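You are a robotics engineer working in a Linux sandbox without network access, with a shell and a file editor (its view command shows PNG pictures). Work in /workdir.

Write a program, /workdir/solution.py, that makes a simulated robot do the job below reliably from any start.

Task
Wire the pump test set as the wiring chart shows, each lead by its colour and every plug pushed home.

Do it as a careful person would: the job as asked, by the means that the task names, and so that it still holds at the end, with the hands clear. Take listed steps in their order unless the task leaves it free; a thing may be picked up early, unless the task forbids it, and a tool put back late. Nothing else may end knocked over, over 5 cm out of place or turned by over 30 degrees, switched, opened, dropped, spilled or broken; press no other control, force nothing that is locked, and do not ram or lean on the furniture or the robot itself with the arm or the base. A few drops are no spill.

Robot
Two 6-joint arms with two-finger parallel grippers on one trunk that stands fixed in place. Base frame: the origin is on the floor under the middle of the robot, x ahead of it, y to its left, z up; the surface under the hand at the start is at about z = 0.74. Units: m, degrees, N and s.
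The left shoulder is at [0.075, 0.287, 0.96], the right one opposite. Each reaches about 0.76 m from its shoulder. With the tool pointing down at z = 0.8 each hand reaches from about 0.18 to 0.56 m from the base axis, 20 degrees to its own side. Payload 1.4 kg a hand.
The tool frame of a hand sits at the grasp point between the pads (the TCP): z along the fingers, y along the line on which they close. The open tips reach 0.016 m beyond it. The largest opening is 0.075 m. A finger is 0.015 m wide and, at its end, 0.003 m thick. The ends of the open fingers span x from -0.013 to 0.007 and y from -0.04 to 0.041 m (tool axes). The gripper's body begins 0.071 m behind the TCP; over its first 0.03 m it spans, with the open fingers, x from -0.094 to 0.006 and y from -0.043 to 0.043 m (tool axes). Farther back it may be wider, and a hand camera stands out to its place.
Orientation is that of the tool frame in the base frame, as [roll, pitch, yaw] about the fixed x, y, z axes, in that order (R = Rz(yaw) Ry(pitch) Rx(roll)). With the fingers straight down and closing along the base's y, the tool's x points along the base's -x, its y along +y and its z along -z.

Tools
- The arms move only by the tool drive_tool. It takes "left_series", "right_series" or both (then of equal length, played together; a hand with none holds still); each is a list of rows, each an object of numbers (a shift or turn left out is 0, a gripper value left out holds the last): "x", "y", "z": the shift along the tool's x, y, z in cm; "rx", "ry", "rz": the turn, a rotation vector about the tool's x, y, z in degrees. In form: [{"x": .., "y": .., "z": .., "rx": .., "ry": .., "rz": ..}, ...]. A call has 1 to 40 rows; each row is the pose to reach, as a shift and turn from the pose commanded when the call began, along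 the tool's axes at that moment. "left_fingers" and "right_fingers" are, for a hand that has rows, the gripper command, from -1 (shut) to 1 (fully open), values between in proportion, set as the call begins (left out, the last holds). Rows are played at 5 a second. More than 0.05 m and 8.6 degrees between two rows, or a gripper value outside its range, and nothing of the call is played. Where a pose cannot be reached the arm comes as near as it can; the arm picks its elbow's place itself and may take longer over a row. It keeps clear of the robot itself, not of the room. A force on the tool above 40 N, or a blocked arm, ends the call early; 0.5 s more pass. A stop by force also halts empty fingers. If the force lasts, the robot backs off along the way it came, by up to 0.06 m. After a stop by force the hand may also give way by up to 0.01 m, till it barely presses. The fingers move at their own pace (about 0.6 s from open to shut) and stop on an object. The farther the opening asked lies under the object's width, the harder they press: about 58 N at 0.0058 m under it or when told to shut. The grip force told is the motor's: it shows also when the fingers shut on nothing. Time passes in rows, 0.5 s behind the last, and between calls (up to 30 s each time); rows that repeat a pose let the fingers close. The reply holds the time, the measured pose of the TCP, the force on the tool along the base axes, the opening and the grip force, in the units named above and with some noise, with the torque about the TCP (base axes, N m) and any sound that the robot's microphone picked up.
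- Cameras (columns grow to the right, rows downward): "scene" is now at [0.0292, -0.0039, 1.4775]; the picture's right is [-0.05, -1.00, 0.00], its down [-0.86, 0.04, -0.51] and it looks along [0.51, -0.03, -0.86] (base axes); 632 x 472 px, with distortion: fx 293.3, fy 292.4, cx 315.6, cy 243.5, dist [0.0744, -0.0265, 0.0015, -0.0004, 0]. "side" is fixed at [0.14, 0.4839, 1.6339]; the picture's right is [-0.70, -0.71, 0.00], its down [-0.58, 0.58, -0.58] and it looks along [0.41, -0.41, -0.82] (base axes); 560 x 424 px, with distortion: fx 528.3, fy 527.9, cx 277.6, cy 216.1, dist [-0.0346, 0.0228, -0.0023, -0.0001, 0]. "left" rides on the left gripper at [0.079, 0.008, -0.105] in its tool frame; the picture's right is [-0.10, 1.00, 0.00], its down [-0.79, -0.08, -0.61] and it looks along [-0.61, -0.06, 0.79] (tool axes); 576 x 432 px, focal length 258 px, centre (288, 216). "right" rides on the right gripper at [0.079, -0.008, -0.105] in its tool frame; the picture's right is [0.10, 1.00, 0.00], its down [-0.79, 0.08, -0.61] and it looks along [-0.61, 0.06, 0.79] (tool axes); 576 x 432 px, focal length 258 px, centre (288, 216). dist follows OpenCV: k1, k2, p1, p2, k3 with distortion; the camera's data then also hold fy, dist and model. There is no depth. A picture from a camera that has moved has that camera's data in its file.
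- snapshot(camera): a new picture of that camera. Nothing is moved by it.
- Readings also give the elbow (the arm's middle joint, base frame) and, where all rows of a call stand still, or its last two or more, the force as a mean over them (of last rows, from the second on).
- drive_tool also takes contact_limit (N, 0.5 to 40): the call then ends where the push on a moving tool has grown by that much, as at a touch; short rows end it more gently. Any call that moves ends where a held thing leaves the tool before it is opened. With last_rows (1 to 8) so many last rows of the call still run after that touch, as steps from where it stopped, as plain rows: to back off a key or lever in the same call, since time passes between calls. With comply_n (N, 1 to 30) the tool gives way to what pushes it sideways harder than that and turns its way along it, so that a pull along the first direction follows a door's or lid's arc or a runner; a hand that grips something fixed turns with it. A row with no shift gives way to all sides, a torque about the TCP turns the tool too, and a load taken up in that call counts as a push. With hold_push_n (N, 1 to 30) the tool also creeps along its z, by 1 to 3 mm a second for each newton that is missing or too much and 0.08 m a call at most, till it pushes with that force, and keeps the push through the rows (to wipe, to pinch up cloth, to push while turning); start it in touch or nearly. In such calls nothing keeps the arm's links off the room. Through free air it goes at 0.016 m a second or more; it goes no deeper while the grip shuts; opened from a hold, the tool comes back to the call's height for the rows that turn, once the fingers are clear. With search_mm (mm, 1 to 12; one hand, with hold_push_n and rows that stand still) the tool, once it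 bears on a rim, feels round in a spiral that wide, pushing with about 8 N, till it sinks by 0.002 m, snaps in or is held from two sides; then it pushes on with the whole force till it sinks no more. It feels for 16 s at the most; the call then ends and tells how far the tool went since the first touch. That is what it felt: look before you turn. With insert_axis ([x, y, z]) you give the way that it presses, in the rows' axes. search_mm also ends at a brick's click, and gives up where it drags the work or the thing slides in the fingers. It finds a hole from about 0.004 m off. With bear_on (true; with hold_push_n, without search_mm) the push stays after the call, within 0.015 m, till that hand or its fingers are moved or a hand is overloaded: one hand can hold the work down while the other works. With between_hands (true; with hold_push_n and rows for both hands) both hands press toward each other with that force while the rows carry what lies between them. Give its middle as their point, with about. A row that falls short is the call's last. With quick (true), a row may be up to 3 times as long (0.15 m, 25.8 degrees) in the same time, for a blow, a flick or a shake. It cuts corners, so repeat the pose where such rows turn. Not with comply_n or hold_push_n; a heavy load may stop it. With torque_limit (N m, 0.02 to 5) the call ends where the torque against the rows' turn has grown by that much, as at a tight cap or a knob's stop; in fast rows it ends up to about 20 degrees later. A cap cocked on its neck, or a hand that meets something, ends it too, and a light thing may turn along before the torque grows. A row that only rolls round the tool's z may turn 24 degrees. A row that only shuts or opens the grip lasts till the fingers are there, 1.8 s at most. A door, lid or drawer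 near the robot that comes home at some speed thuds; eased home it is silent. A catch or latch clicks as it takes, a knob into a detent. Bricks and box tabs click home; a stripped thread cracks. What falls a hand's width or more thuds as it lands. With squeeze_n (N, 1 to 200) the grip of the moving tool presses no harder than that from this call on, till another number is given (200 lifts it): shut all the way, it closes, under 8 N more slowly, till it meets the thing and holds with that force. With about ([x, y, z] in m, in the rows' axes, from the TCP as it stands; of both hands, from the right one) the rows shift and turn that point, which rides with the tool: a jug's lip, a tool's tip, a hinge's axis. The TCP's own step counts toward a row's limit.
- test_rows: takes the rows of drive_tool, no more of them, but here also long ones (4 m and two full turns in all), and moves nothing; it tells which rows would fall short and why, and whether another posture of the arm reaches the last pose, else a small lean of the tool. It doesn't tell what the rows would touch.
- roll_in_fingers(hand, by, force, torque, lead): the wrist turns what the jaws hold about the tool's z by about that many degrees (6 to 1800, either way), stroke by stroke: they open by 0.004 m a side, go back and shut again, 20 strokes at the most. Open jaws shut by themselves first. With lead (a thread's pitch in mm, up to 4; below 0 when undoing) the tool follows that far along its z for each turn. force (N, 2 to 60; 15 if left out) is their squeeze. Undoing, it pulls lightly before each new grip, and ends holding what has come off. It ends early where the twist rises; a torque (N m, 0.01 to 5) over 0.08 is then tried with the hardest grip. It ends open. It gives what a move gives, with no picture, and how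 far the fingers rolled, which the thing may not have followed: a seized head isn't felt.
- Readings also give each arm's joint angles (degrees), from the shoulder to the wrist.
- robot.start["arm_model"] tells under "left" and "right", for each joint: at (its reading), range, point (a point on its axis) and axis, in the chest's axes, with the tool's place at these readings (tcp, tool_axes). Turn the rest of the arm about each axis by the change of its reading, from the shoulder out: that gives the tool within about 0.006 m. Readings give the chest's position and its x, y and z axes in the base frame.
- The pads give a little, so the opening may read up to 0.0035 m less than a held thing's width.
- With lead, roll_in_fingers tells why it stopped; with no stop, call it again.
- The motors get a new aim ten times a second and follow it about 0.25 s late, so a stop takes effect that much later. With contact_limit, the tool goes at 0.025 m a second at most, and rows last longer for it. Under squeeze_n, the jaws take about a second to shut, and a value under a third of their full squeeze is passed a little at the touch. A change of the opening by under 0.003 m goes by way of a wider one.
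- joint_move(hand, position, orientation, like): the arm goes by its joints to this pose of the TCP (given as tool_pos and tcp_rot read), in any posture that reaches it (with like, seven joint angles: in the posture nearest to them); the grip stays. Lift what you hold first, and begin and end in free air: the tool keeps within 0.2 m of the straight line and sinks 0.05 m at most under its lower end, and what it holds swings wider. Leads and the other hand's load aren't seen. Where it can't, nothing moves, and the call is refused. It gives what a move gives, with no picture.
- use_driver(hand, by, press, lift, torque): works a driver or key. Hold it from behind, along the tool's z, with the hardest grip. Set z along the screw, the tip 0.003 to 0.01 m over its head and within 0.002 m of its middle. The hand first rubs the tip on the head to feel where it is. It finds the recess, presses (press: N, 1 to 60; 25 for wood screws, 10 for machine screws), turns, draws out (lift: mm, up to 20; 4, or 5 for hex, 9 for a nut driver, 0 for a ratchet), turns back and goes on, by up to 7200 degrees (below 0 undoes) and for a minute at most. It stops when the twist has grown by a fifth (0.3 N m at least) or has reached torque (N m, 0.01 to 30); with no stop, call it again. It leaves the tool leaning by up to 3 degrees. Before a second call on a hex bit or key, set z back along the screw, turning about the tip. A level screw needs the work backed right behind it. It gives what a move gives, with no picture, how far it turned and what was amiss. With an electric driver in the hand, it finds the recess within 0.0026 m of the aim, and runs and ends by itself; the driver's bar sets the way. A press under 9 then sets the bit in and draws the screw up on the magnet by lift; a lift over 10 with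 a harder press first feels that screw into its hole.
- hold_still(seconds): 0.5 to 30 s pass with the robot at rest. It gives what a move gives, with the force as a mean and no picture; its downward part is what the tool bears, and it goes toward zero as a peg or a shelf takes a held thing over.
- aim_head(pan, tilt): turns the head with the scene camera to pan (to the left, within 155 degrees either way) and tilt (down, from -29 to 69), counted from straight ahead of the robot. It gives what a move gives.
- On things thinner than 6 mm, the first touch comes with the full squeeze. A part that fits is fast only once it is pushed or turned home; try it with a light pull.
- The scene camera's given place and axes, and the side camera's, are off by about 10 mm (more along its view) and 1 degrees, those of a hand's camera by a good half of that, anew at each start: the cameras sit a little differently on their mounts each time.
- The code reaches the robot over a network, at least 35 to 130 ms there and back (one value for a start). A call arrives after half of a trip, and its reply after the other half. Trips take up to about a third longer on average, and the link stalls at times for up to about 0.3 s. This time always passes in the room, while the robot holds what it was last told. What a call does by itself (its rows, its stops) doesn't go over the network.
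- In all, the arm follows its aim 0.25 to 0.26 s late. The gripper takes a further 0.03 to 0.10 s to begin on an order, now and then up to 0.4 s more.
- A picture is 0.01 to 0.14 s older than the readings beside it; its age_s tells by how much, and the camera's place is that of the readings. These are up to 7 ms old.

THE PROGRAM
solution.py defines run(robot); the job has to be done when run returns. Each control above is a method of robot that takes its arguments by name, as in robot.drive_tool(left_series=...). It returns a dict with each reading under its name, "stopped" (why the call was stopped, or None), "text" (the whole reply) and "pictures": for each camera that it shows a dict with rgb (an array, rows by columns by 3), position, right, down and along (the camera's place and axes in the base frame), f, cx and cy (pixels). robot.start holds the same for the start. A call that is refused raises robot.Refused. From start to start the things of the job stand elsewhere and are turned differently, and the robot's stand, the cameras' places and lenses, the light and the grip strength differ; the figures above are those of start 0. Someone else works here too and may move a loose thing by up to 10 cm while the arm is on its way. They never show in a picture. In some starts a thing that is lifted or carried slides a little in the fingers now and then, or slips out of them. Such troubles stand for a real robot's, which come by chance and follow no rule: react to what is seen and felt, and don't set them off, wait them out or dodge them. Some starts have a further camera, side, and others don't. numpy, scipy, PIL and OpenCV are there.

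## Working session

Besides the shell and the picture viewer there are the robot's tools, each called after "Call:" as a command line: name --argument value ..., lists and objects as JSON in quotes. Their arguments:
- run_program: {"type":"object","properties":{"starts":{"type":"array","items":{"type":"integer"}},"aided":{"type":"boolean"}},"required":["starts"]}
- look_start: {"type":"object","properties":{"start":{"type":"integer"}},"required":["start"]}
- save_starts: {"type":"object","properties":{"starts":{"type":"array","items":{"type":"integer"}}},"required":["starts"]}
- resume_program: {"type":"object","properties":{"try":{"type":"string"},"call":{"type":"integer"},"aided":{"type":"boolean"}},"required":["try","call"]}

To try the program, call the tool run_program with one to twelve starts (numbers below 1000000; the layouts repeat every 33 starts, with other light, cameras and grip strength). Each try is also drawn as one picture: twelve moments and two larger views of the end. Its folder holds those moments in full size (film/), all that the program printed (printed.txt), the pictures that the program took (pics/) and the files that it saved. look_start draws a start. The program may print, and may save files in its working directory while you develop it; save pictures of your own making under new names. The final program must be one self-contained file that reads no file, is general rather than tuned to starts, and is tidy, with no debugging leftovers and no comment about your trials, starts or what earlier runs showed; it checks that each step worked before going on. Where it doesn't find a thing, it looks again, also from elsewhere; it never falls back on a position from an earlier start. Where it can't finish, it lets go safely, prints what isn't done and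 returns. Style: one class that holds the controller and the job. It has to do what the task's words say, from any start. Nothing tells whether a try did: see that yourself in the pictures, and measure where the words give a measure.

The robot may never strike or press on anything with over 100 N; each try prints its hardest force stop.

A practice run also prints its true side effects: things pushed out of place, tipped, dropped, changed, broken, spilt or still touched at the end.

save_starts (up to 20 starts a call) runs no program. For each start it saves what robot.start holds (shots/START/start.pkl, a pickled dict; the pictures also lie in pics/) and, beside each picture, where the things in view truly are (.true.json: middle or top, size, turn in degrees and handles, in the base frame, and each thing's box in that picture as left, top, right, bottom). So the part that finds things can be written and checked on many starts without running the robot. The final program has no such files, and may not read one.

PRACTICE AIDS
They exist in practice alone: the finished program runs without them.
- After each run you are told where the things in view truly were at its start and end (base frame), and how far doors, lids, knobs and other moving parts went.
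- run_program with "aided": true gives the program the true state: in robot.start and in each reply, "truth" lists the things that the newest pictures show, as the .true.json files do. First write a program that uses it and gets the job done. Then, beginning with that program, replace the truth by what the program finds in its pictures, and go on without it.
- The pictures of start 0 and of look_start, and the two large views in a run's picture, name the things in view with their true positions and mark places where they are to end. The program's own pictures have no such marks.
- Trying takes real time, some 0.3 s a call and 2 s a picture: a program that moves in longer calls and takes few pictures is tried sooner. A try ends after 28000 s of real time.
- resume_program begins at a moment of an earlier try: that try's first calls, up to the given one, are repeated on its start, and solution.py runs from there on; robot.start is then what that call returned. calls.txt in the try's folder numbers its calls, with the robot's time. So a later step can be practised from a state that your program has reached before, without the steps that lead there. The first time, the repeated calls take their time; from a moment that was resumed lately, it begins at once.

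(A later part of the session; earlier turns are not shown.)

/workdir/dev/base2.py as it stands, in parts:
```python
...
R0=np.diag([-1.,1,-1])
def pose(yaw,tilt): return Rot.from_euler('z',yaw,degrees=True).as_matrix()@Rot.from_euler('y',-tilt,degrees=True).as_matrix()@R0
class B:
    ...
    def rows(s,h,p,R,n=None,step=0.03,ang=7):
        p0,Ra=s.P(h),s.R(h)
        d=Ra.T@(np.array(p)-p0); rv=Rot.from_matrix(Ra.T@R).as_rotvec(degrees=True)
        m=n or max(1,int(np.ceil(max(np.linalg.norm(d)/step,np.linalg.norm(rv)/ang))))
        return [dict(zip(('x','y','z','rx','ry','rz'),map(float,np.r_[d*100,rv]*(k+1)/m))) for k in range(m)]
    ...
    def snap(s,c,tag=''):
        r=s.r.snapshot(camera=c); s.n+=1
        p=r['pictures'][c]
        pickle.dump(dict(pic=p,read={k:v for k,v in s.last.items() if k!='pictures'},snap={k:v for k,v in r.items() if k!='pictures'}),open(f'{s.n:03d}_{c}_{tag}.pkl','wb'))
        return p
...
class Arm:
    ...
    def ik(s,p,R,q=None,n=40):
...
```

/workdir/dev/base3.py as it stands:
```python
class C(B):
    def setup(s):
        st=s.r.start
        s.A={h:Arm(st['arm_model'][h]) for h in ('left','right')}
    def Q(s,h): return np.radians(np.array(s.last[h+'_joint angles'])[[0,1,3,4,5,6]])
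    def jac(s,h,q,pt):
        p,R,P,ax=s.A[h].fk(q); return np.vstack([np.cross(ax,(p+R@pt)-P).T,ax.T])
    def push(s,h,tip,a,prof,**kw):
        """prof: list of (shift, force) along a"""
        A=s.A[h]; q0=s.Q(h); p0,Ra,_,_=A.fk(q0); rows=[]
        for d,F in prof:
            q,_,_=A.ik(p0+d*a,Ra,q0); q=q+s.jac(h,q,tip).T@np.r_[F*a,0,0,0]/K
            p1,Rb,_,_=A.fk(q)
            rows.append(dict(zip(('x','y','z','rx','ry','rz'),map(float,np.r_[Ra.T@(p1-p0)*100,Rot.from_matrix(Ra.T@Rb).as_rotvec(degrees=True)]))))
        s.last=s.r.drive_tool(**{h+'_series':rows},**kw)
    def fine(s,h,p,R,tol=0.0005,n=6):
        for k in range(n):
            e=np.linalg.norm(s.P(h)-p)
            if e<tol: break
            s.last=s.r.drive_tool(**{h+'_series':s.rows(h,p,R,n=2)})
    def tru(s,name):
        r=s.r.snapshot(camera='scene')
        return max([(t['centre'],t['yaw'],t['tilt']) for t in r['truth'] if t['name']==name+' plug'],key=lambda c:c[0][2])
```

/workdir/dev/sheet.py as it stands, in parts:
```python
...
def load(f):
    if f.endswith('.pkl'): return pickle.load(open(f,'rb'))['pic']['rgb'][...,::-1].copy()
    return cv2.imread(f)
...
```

View /workdir/v/a.png

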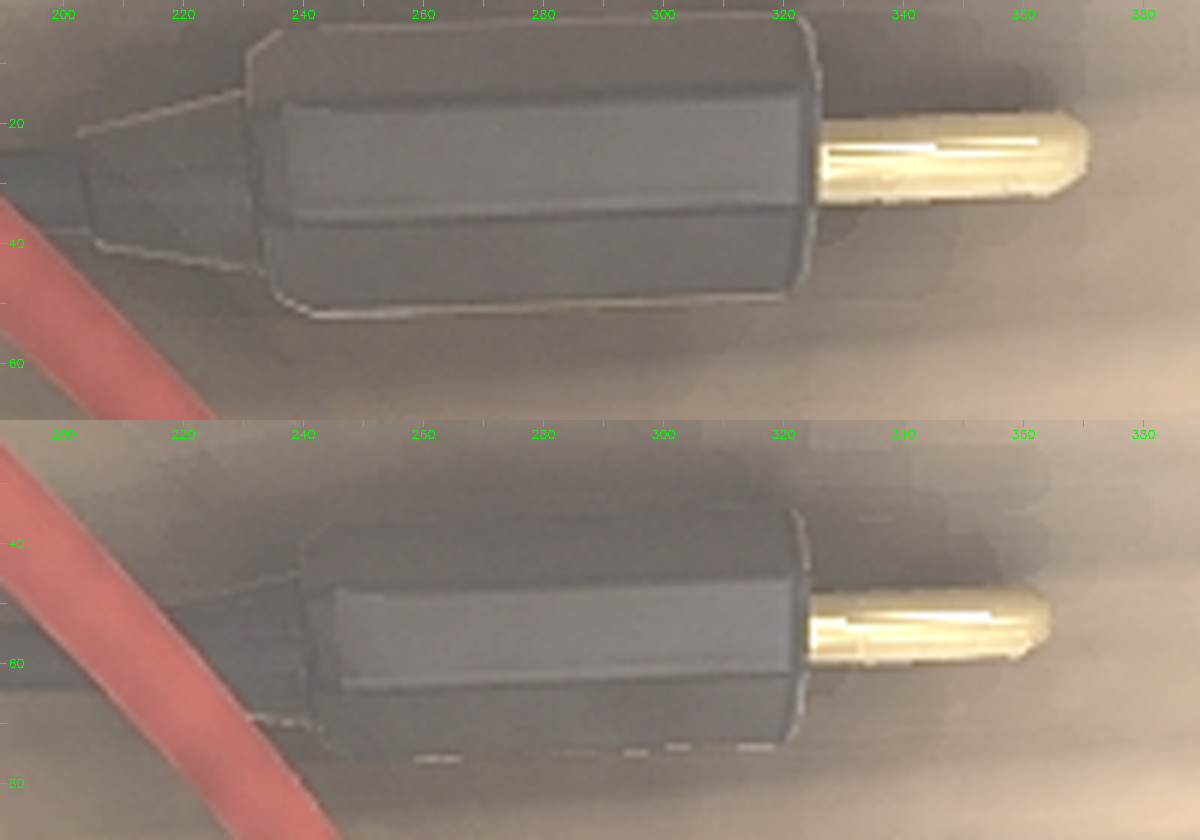

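View /workdir/v/b.png

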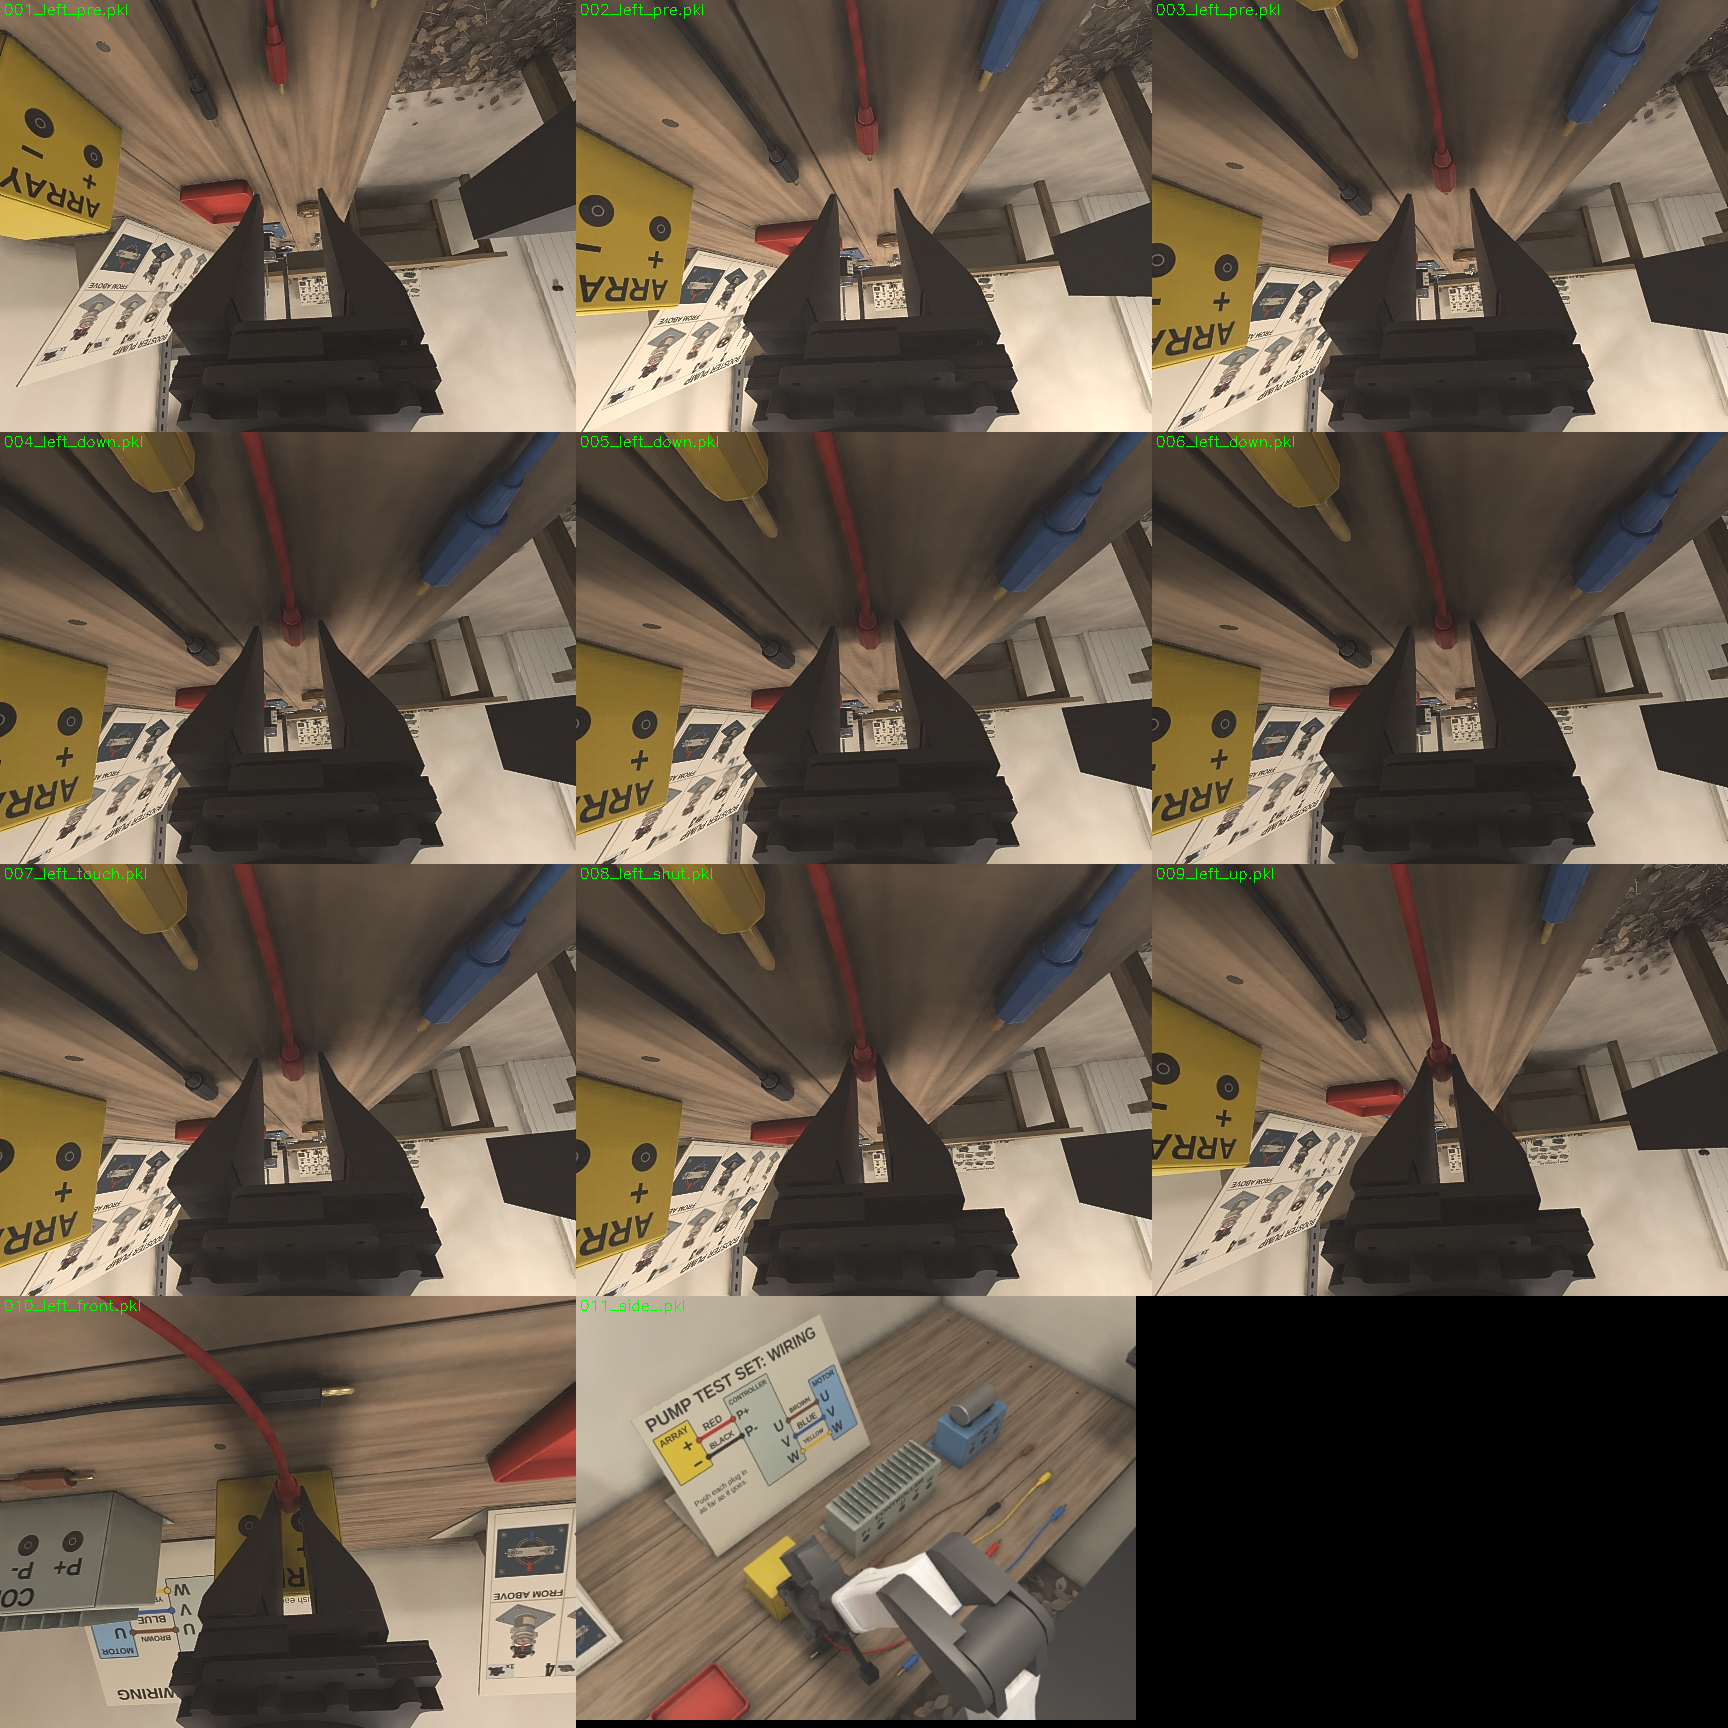

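```bash
cd /workdir; python3 - <<'E'
import sys; sys.path.insert(0,'dev')
from util import *; from kin import *
for s in range(33):
    st=pickle.load(open(f'shots/{s}/start.pkl','rb'))
    print(s,st['left_tool_pos'],st['left_tcp_rot'],st['right_tool_pos'],st['right_tcp_rot'],st['chest position'])
A=Arm(st['arm_model']['left'])
def pose3(yaw,tilt,roll=0): return Rot.from_euler('ZXY',[yaw,roll,-tilt],degrees=True).as_matrix()@R0
q0=np.radians([0,25,110,20,90,0])
for p,R in [((.29,.27,.9),pose(0,0)),((.43,.27,.9),pose(0,0)),((.43,.05,.9),pose(0,0)),((.29,.05,.9),pose(0,0)),((.4,.28,.87),pose(0,48)),((.4,.05,.87),pose(0,48)),((.4,.0,.87),pose(0,48))]:
    q,e,m=A.ik(np.array(p),R,q0); print(p,np.degrees(q).round(),round(e,4),round(m))
for roll in (0,-10,-20,-30,10,20):
  for x in (.46,.5,.54):
    out=[]
    for y in np.arange(.05,-.2,-.025):
        q,e,m=A.ik(np.array([x,y,.8]),pose3(0,36,roll),q0); out.append(f'{y:.3f}:{m:.0f}' if e<1e-3 and m>0 else '--')
    print(roll,x,out)
E
```

```text
0 [0.2601, 0.0853, 1.0265] [-180.0, 0.2, 179.8] [0.2979, -0.15, 1.0052] [179.9, -0.2, -179.9] [0.0001, -0.0002, 0.9602]
1 [0.2611, 0.0786, 1.0059] [-179.8, -0.1, 179.8] [0.2888, -0.1621, 1.0268] [-179.7, -0.9, -179.6] [0.0, -0.0, 0.96]
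2 [0.2597, 0.0867, 1.0058] [-180.0, 0.3, 179.8] [0.3254, -0.2241, 1.0054] [179.7, 0.0, 179.9] [0.0001, 0.0001, 0.9599]
3 [0.2683, 0.0532, 1.0062] [180.0, 0.2, 179.8] [0.2819, -0.179, 1.0056] [179.7, -0.1, -180.0] [-0.0001, 0.0, 0.9601]
4 [0.291, 0.1589, 1.0057] [179.7, -1.1, 179.8] [0.2599, -0.4647, 1.0274] [-179.0, 0.4, 179.8] [-0.0001, 0.0001, 0.96]
5 [0.3006, 0.1463, 1.0059] [-179.4, 0.3, 179.9] [0.2959, -0.153, 1.0052] [179.8, -0.2, -179.8] [0.0, 0.0001, 0.96]
6 [0.2607, 0.0802, 1.0051] [180.0, -0.1, 179.9] [0.3054, -0.1308, 1.0048] [-179.9, -0.6, -179.8] [-0.0, 0.0, 0.96]
7 [0.3019, 0.1406, 1.0058] [-179.8, -0.2, 179.8] [0.2993, -0.1415, 1.0051] [-179.6, -1.2, -179.9] [-0.0001, -0.0001, 0.96]
8 [0.2589, 0.0887, 1.006] [179.8, 0.2, 179.8] [0.2975, -0.1481, 1.0047] [-180.0, -0.5, -179.8] [0.0002, 0.0, 0.9599]
9 [0.2719, 0.0174, 1.0066] [-179.6, -0.1, 179.8] [0.2861, -0.2717, 1.0059] [179.7, 0.1, 179.9] [-0.0001, -0.0, 0.96]
10 [0.2544, 0.0988, 1.0063] [-179.7, 0.0, 179.9] [0.2541, -0.0991, 1.0055] [179.8, -0.1, -179.9] [-0.0001, 0.0001, 0.9599]
11 [0.2573, 0.0889, 1.0065] [-179.6, -0.2, 179.8] [0.302, -0.143, 1.0055] [179.9, 0.1, -179.9] [-0.0001, -0.0002, 0.9598]
12 [0.3089, 0.1235, 1.0058] [-179.8, -0.3, 179.7] [0.2959, -0.1554, 1.0054] [179.5, 0.2, -179.9] [-0.0001, -0.0002, 0.96]
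13 [0.2631, 0.4592, 1.0033] [179.1, 0.2, -179.8] [0.3017, -0.1357, 1.0052] [-179.5, -1.1, -179.9] [0.0, 0.0001, 0.9601]
14 [0.2955, 0.1565, 1.0056] [179.8, 0.1, 179.9] [0.2937, -0.1577, 1.0054] [179.8, -0.1, -180.0] [-0.0001, 0.0001, 0.9599]
15 [0.3111, 0.1229, 1.0074] [-179.2, 0.6, 179.9] [0.2969, -0.1503, 1.0294] [179.5, 0.0, -179.9] [-0.0, -0.0002, 0.9601]
16 [0.2566, 0.0934, 1.0062] [-179.8, 0.2, 179.8] [0.3044, -0.1351, 1.0048] [180.0, -0.3, -179.9] [0.0001, -0.0001, 0.9601]
17 [0.2695, 0.0472, 1.0062] [-180.0, 0.2, 179.8] [0.3182, -0.2331, 1.0055] [179.8, -0.2, 179.9] [0.0001, 0.0001, 0.9599]
18 [0.2596, 0.0871, 1.0058] [180.0, 0.3, 179.8] [0.2932, -0.1584, 1.0048] [179.9, -0.4, -179.9] [-0.0002, -0.0001, 0.96]
19 [0.2686, 0.0472, 1.0065] [-179.7, 0.0, 179.8] [0.3012, -0.1493, 1.0078] [179.9, 0.7, -180.0] [-0.0, 0.0, 0.96]
20 [0.2633, 0.4591, 1.0014] [179.2, 0.2, -180.0] [0.259, -0.464, 1.0049] [-178.9, 0.2, 179.8] [0.0001, 0.0, 0.9603]
21 [0.2639, 0.4593, 1.0028] [179.1, 0.3, -179.9] [0.301, -0.1446, 1.0053] [-179.7, 0.0, -179.9] [-0.0001, -0.0, 0.9599]
22 [0.3012, 0.1426, 1.0059] [-179.7, -0.1, 179.8] [0.2937, -0.1598, 1.0046] [179.5, 0.2, -180.0] [-0.0001, -0.0, 0.9599]
23 [0.2695, 0.0338, 1.0074] [-179.6, -0.2, 179.8] [0.2782, -0.184, 1.0055] [179.8, -0.2, 179.9] [0.0, -0.0, 0.96]
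24 [0.2963, 0.4086, 1.0045] [179.0, 0.0, -179.9] [0.3201, -0.2268, 1.0055] [-180.0, -0.9, 179.9] [0.0001, -0.0, 0.9602]
25 [0.255, 0.099, 1.006] [179.9, 0.3, 179.8] [0.2954, -0.1553, 1.005] [179.9, -0.2, 180.0] [-0.0, 0.0001, 0.96]
26 [0.2733, 0.0183, 1.0065] [-179.8, 0.4, 179.8] [0.3261, -0.223, 1.0053] [179.7, 0.1, 179.9] [0.0001, -0.0001, 0.96]
27 [0.2961, 0.1549, 1.006] [-179.7, 0.0, -180.0] [0.3077, -0.1304, 1.0053] [-179.9, 0.1, -179.9] [0.0, -0.0, 0.9599]
28 [0.2722, 0.0166, 1.0065] [-179.7, -0.1, 179.8] [0.2854, -0.2702, 1.0057] [179.8, -0.6, 179.9] [0.0, -0.0, 0.9601]
29 [0.2664, 0.0597, 1.0066] [-179.3, 0.2, 179.9] [0.2957, -0.1545, 1.0053] [179.7, 0.0, 180.0] [0.0001, -0.0001, 0.96]
30 [0.2555, 0.0939, 1.0063] [-179.1, 0.0, 179.8] [0.3046, -0.1343, 1.005] [179.8, -0.3, -179.5] [-0.0001, 0.0003, 0.96]
31 [0.2967, 0.4088, 1.0048] [179.1, 0.0, -179.9] [0.3278, -0.2209, 1.0054] [179.7, 0.2, 179.9] [0.0001, 0.0, 0.9599]
32 [0.2957, 0.1532, 1.006] [-179.6, 0.0, 179.8] [0.2591, -0.0875, 1.0052] [-179.5, -0.1, 180.0] [-0.0001, -0.0, 0.9602]
(0.29, 0.27, 0.9) [  6.   4. 119.  57.  90.   6.] 0.0 31
(0.43, 0.27, 0.9) [ 4. 34. 79. 67. 90.  4.] 0.0 21
(0.43, 0.05, 0.9) [31. 54. 45. 82. 90. 31.] 0.0001 6
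(0.29, 0.05, 0.9) [42. 24. 94. 62. 90. 42.] 0.0 26
(0.4, 0.28, 0.87) [  5.  -5. 148. -11.  93.   3.] 0.0001 27
(0.4, 0.05, 0.87) [ 45.  17. 121.   4. 122.  34.] 0.0 54
(0.4, 0.0, 0.87) [ 51.  24. 110.  11. 125.  39.] 0.0 53
0 0.46 ['0.050:68', '0.025:66', '0.000:65', '-0.025:64', '-0.050:63', '-0.075:58', '-0.100:52', '-0.125:43', '-0.150:12', '--']
0 0.5 ['0.050:69', '0.025:68', '0.000:67', '-0.025:63', '-0.050:58', '-0.075:52', '-0.100:39', '--', '--', '--']
0 0.54 ['0.050:69', '0.025:66', '0.000:62', '-0.025:57', '-0.050:46', '-0.075:29', '--', '--', '--', '--']
-10 0.46 ['0.050:65', '0.025:70', '0.000:73', '-0.025:72', '-0.050:70', '-0.075:69', '-0.100:65', '-0.125:60', '-0.150:51', '-0.175:34']
-10 0.5 ['0.050:76', '0.025:76', '0.000:73', '-0.025:70', '-0.050:67', '-0.075:63', '-0.100:58', '-0.125:47', '-0.150:28', '--']
-10 0.54 ['0.050:72', '0.025:69', '0.000:66', '-0.025:63', '-0.050:59', '-0.075:52', '-0.100:39', '--', '--', '--']
-20 0.46 ['0.050:59', '0.025:63', '0.000:67', '-0.025:72', '-0.050:74', '-0.075:72', '-0.100:69', '-0.125:66', '-0.150:61', '-0.175:56']
-20 0.5 ['0.050:70', '0.025:74', '0.000:76', '-0.025:73', '-0.050:70', '-0.075:67', '-0.100:63', '-0.125:59', '-0.150:53', '-0.175:39']
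-20 0.54 ['0.050:74', '0.025:72', '0.000:69', '-0.025:67', '-0.050:64', '-0.075:60', '-0.100:56', '-0.125:46', '-0.150:29', '--']
-30 0.46 ['0.050:54', '0.025:57', '0.000:61', '-0.025:65', '-0.050:70', '-0.075:69', '-0.100:67', '-0.125:66', '-0.150:64', '-0.175:61']
-30 0.5 ['0.050:65', '0.025:68', '0.000:71', '-0.025:74', '-0.050:72', '-0.075:69', '-0.100:66', '-0.125:63', '-0.150:59', '-0.175:54']
-30 0.54 ['0.050:74', '0.025:72', '0.000:70', '-0.025:68', '-0.050:66', '-0.075:63', '-0.100:60', '-0.125:56', '-0.150:51', '-0.175:38']
10 0.46 ['0.050:59', '0.025:58', '0.000:57', '-0.025:55', '-0.050:49', '-0.075:42', '-0.100:33', '--', '--', '--']
10 0.5 ['0.050:61', '0.025:59', '0.000:56', '-0.025:51', '-0.050:44', '-0.075:29', '--', '--', '--', '--']
10 0.54 ['0.050:61', '0.025:56', '0.000:50', '-0.025:40', '--', '--', '--', '--', '--', '--']
20 0.46 ['0.050:51', '0.025:51', '0.000:48', '-0.025:41', '-0.050:33', '-0.075:12', '--', '--', '--', '--']
20 0.5 ['0.050:52', '0.025:50', '0.000:44', '-0.025:36', '--', '--', '--', '--', '--', '--']
20 0.54 ['0.050:51', '0.025:45', '0.000:33', '--', '--', '--', '--', '--', '--', '--']
```

```bash
cd /workdir; cat > dev/base4.py <<'E'
def pose3(yaw,tilt,roll=0): return Rot.from_euler('ZXY',[yaw,roll,-tilt],degrees=True).as_matrix()@R0
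class D(C):
    def mv(s,fingers=None,**T):
        n=max(len(s.rows(h,*t,step=0.04,ang=8)) for h,t in T.items())
        kw={h+'_series':s.rows(h,*t,n=n) for h,t in T.items()}
        if fingers is not None: kw.update({h+'_fingers':fingers for h in T})
        s.last=s.r.drive_tool(**kw)
        if s.last['stopped']: print('STOP',s.last['stopped'],T)
    def reach(s,h,p,R):
        q0=np.radians([0,25,110,20,90,0]); q,e,m=s.A[h].ik(np.array(p),R,q0)
        return m if e<1e-3 else -99
E
cat dev/base2.py dev/base3.py dev/base4.py > solution.py; cat >> solution.py <<'E'
def run(robot):
    b=D(robot); b.setup(); Z=0.90; T=pose(0,0); F=pose(0,48); seen={}
    def both(tag):
        for h in ('left','right'): b.snap(h,tag)
    b.mv(left=((.29,.30,.97),T),right=((.29,-.12,.97),T))
    for l,r in (((.29,.30),(.29,-.10)),((.42,.30),(.42,-.10)),((.41,.09),(.42,-.33)),((.29,.09),(.29,-.33))):
        b.mv(left=((*l,Z),T),right=((*r,Z),T)); both('top')
    b.mv(left=((.39,.05,.88),F),right=((.39,-.28,.88),F)); both('face')
    b.mv(left=((.39,.28,.88),F),right=((.39,-.05,.88),F)); both('face')
    b.mv(fingers=-.6,left=((.39,.28,.88),F),right=((.39,-.05,.88),F)); b.last=robot.hold_still(seconds=0.6); both('shut')
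    park={'left':((.25,.42,.98),T),'right':((.25,-.42,.98),T)}
    b.mv(fingers=-.25,**park)
    tr=robot.snapshot(camera='scene')['truth']
    plugs=[t for t in tr if t['name'].endswith(' plug')]
    rng=np.random.default_rng(int(abs(plugs[0]['centre'][1])*1e4))
    for t in plugs:
        col=t['name'].split()[0]
        if rng.random()>(0.6 if col in('brown','black') else 0.2): continue
        c=np.array(t['centre']); mate=[u for u in plugs if u['name']==t['name'] and u is not t]
        if not mate: continue
        yaw=t['yaw']%180
        yaw=(yaw+90+180)%360-180
        if np.sin(np.radians(yaw))*(c[1]-mate[0]['centre'][1])<0: yaw=(yaw+360)%360-180
        opts=[]
        for h in ('left','right'):
            for roll in (0,10,-10):
                R=pose3(yaw,35,roll); p=c+pose3(yaw,0,roll)@R0@[-.007,0,.014]
                opts.append((min(b.reach(h,p+[0,0,.07],R),b.reach(h,p+[0,0,.02],R),10)-abs(roll)*.3,h,roll,p,R))
        m,h,roll,p,R=max(opts,key=lambda o:o[0]); print(col,c,yaw,m,h,roll)
        if m<1: continue
        b.mv(**{h:((.33,.15 if h=='left' else -.15,.93),pose3(yaw/2,20))})
        b.mv(**{h:(p+[0,0,.12],R)}); b.mv(**{h:(p+[0,0,.065],R)}); b.snap(h,'hover_'+col)
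        if c[0]<.41: b.mv(**{h:(p+[0,0,.02],R)}); b.snap(h,'low_'+col)
        b.mv(**{h:(p+[0,0,.14],R)}); b.mv(**{h:park[h]})
E
```

```text
(no output)
```

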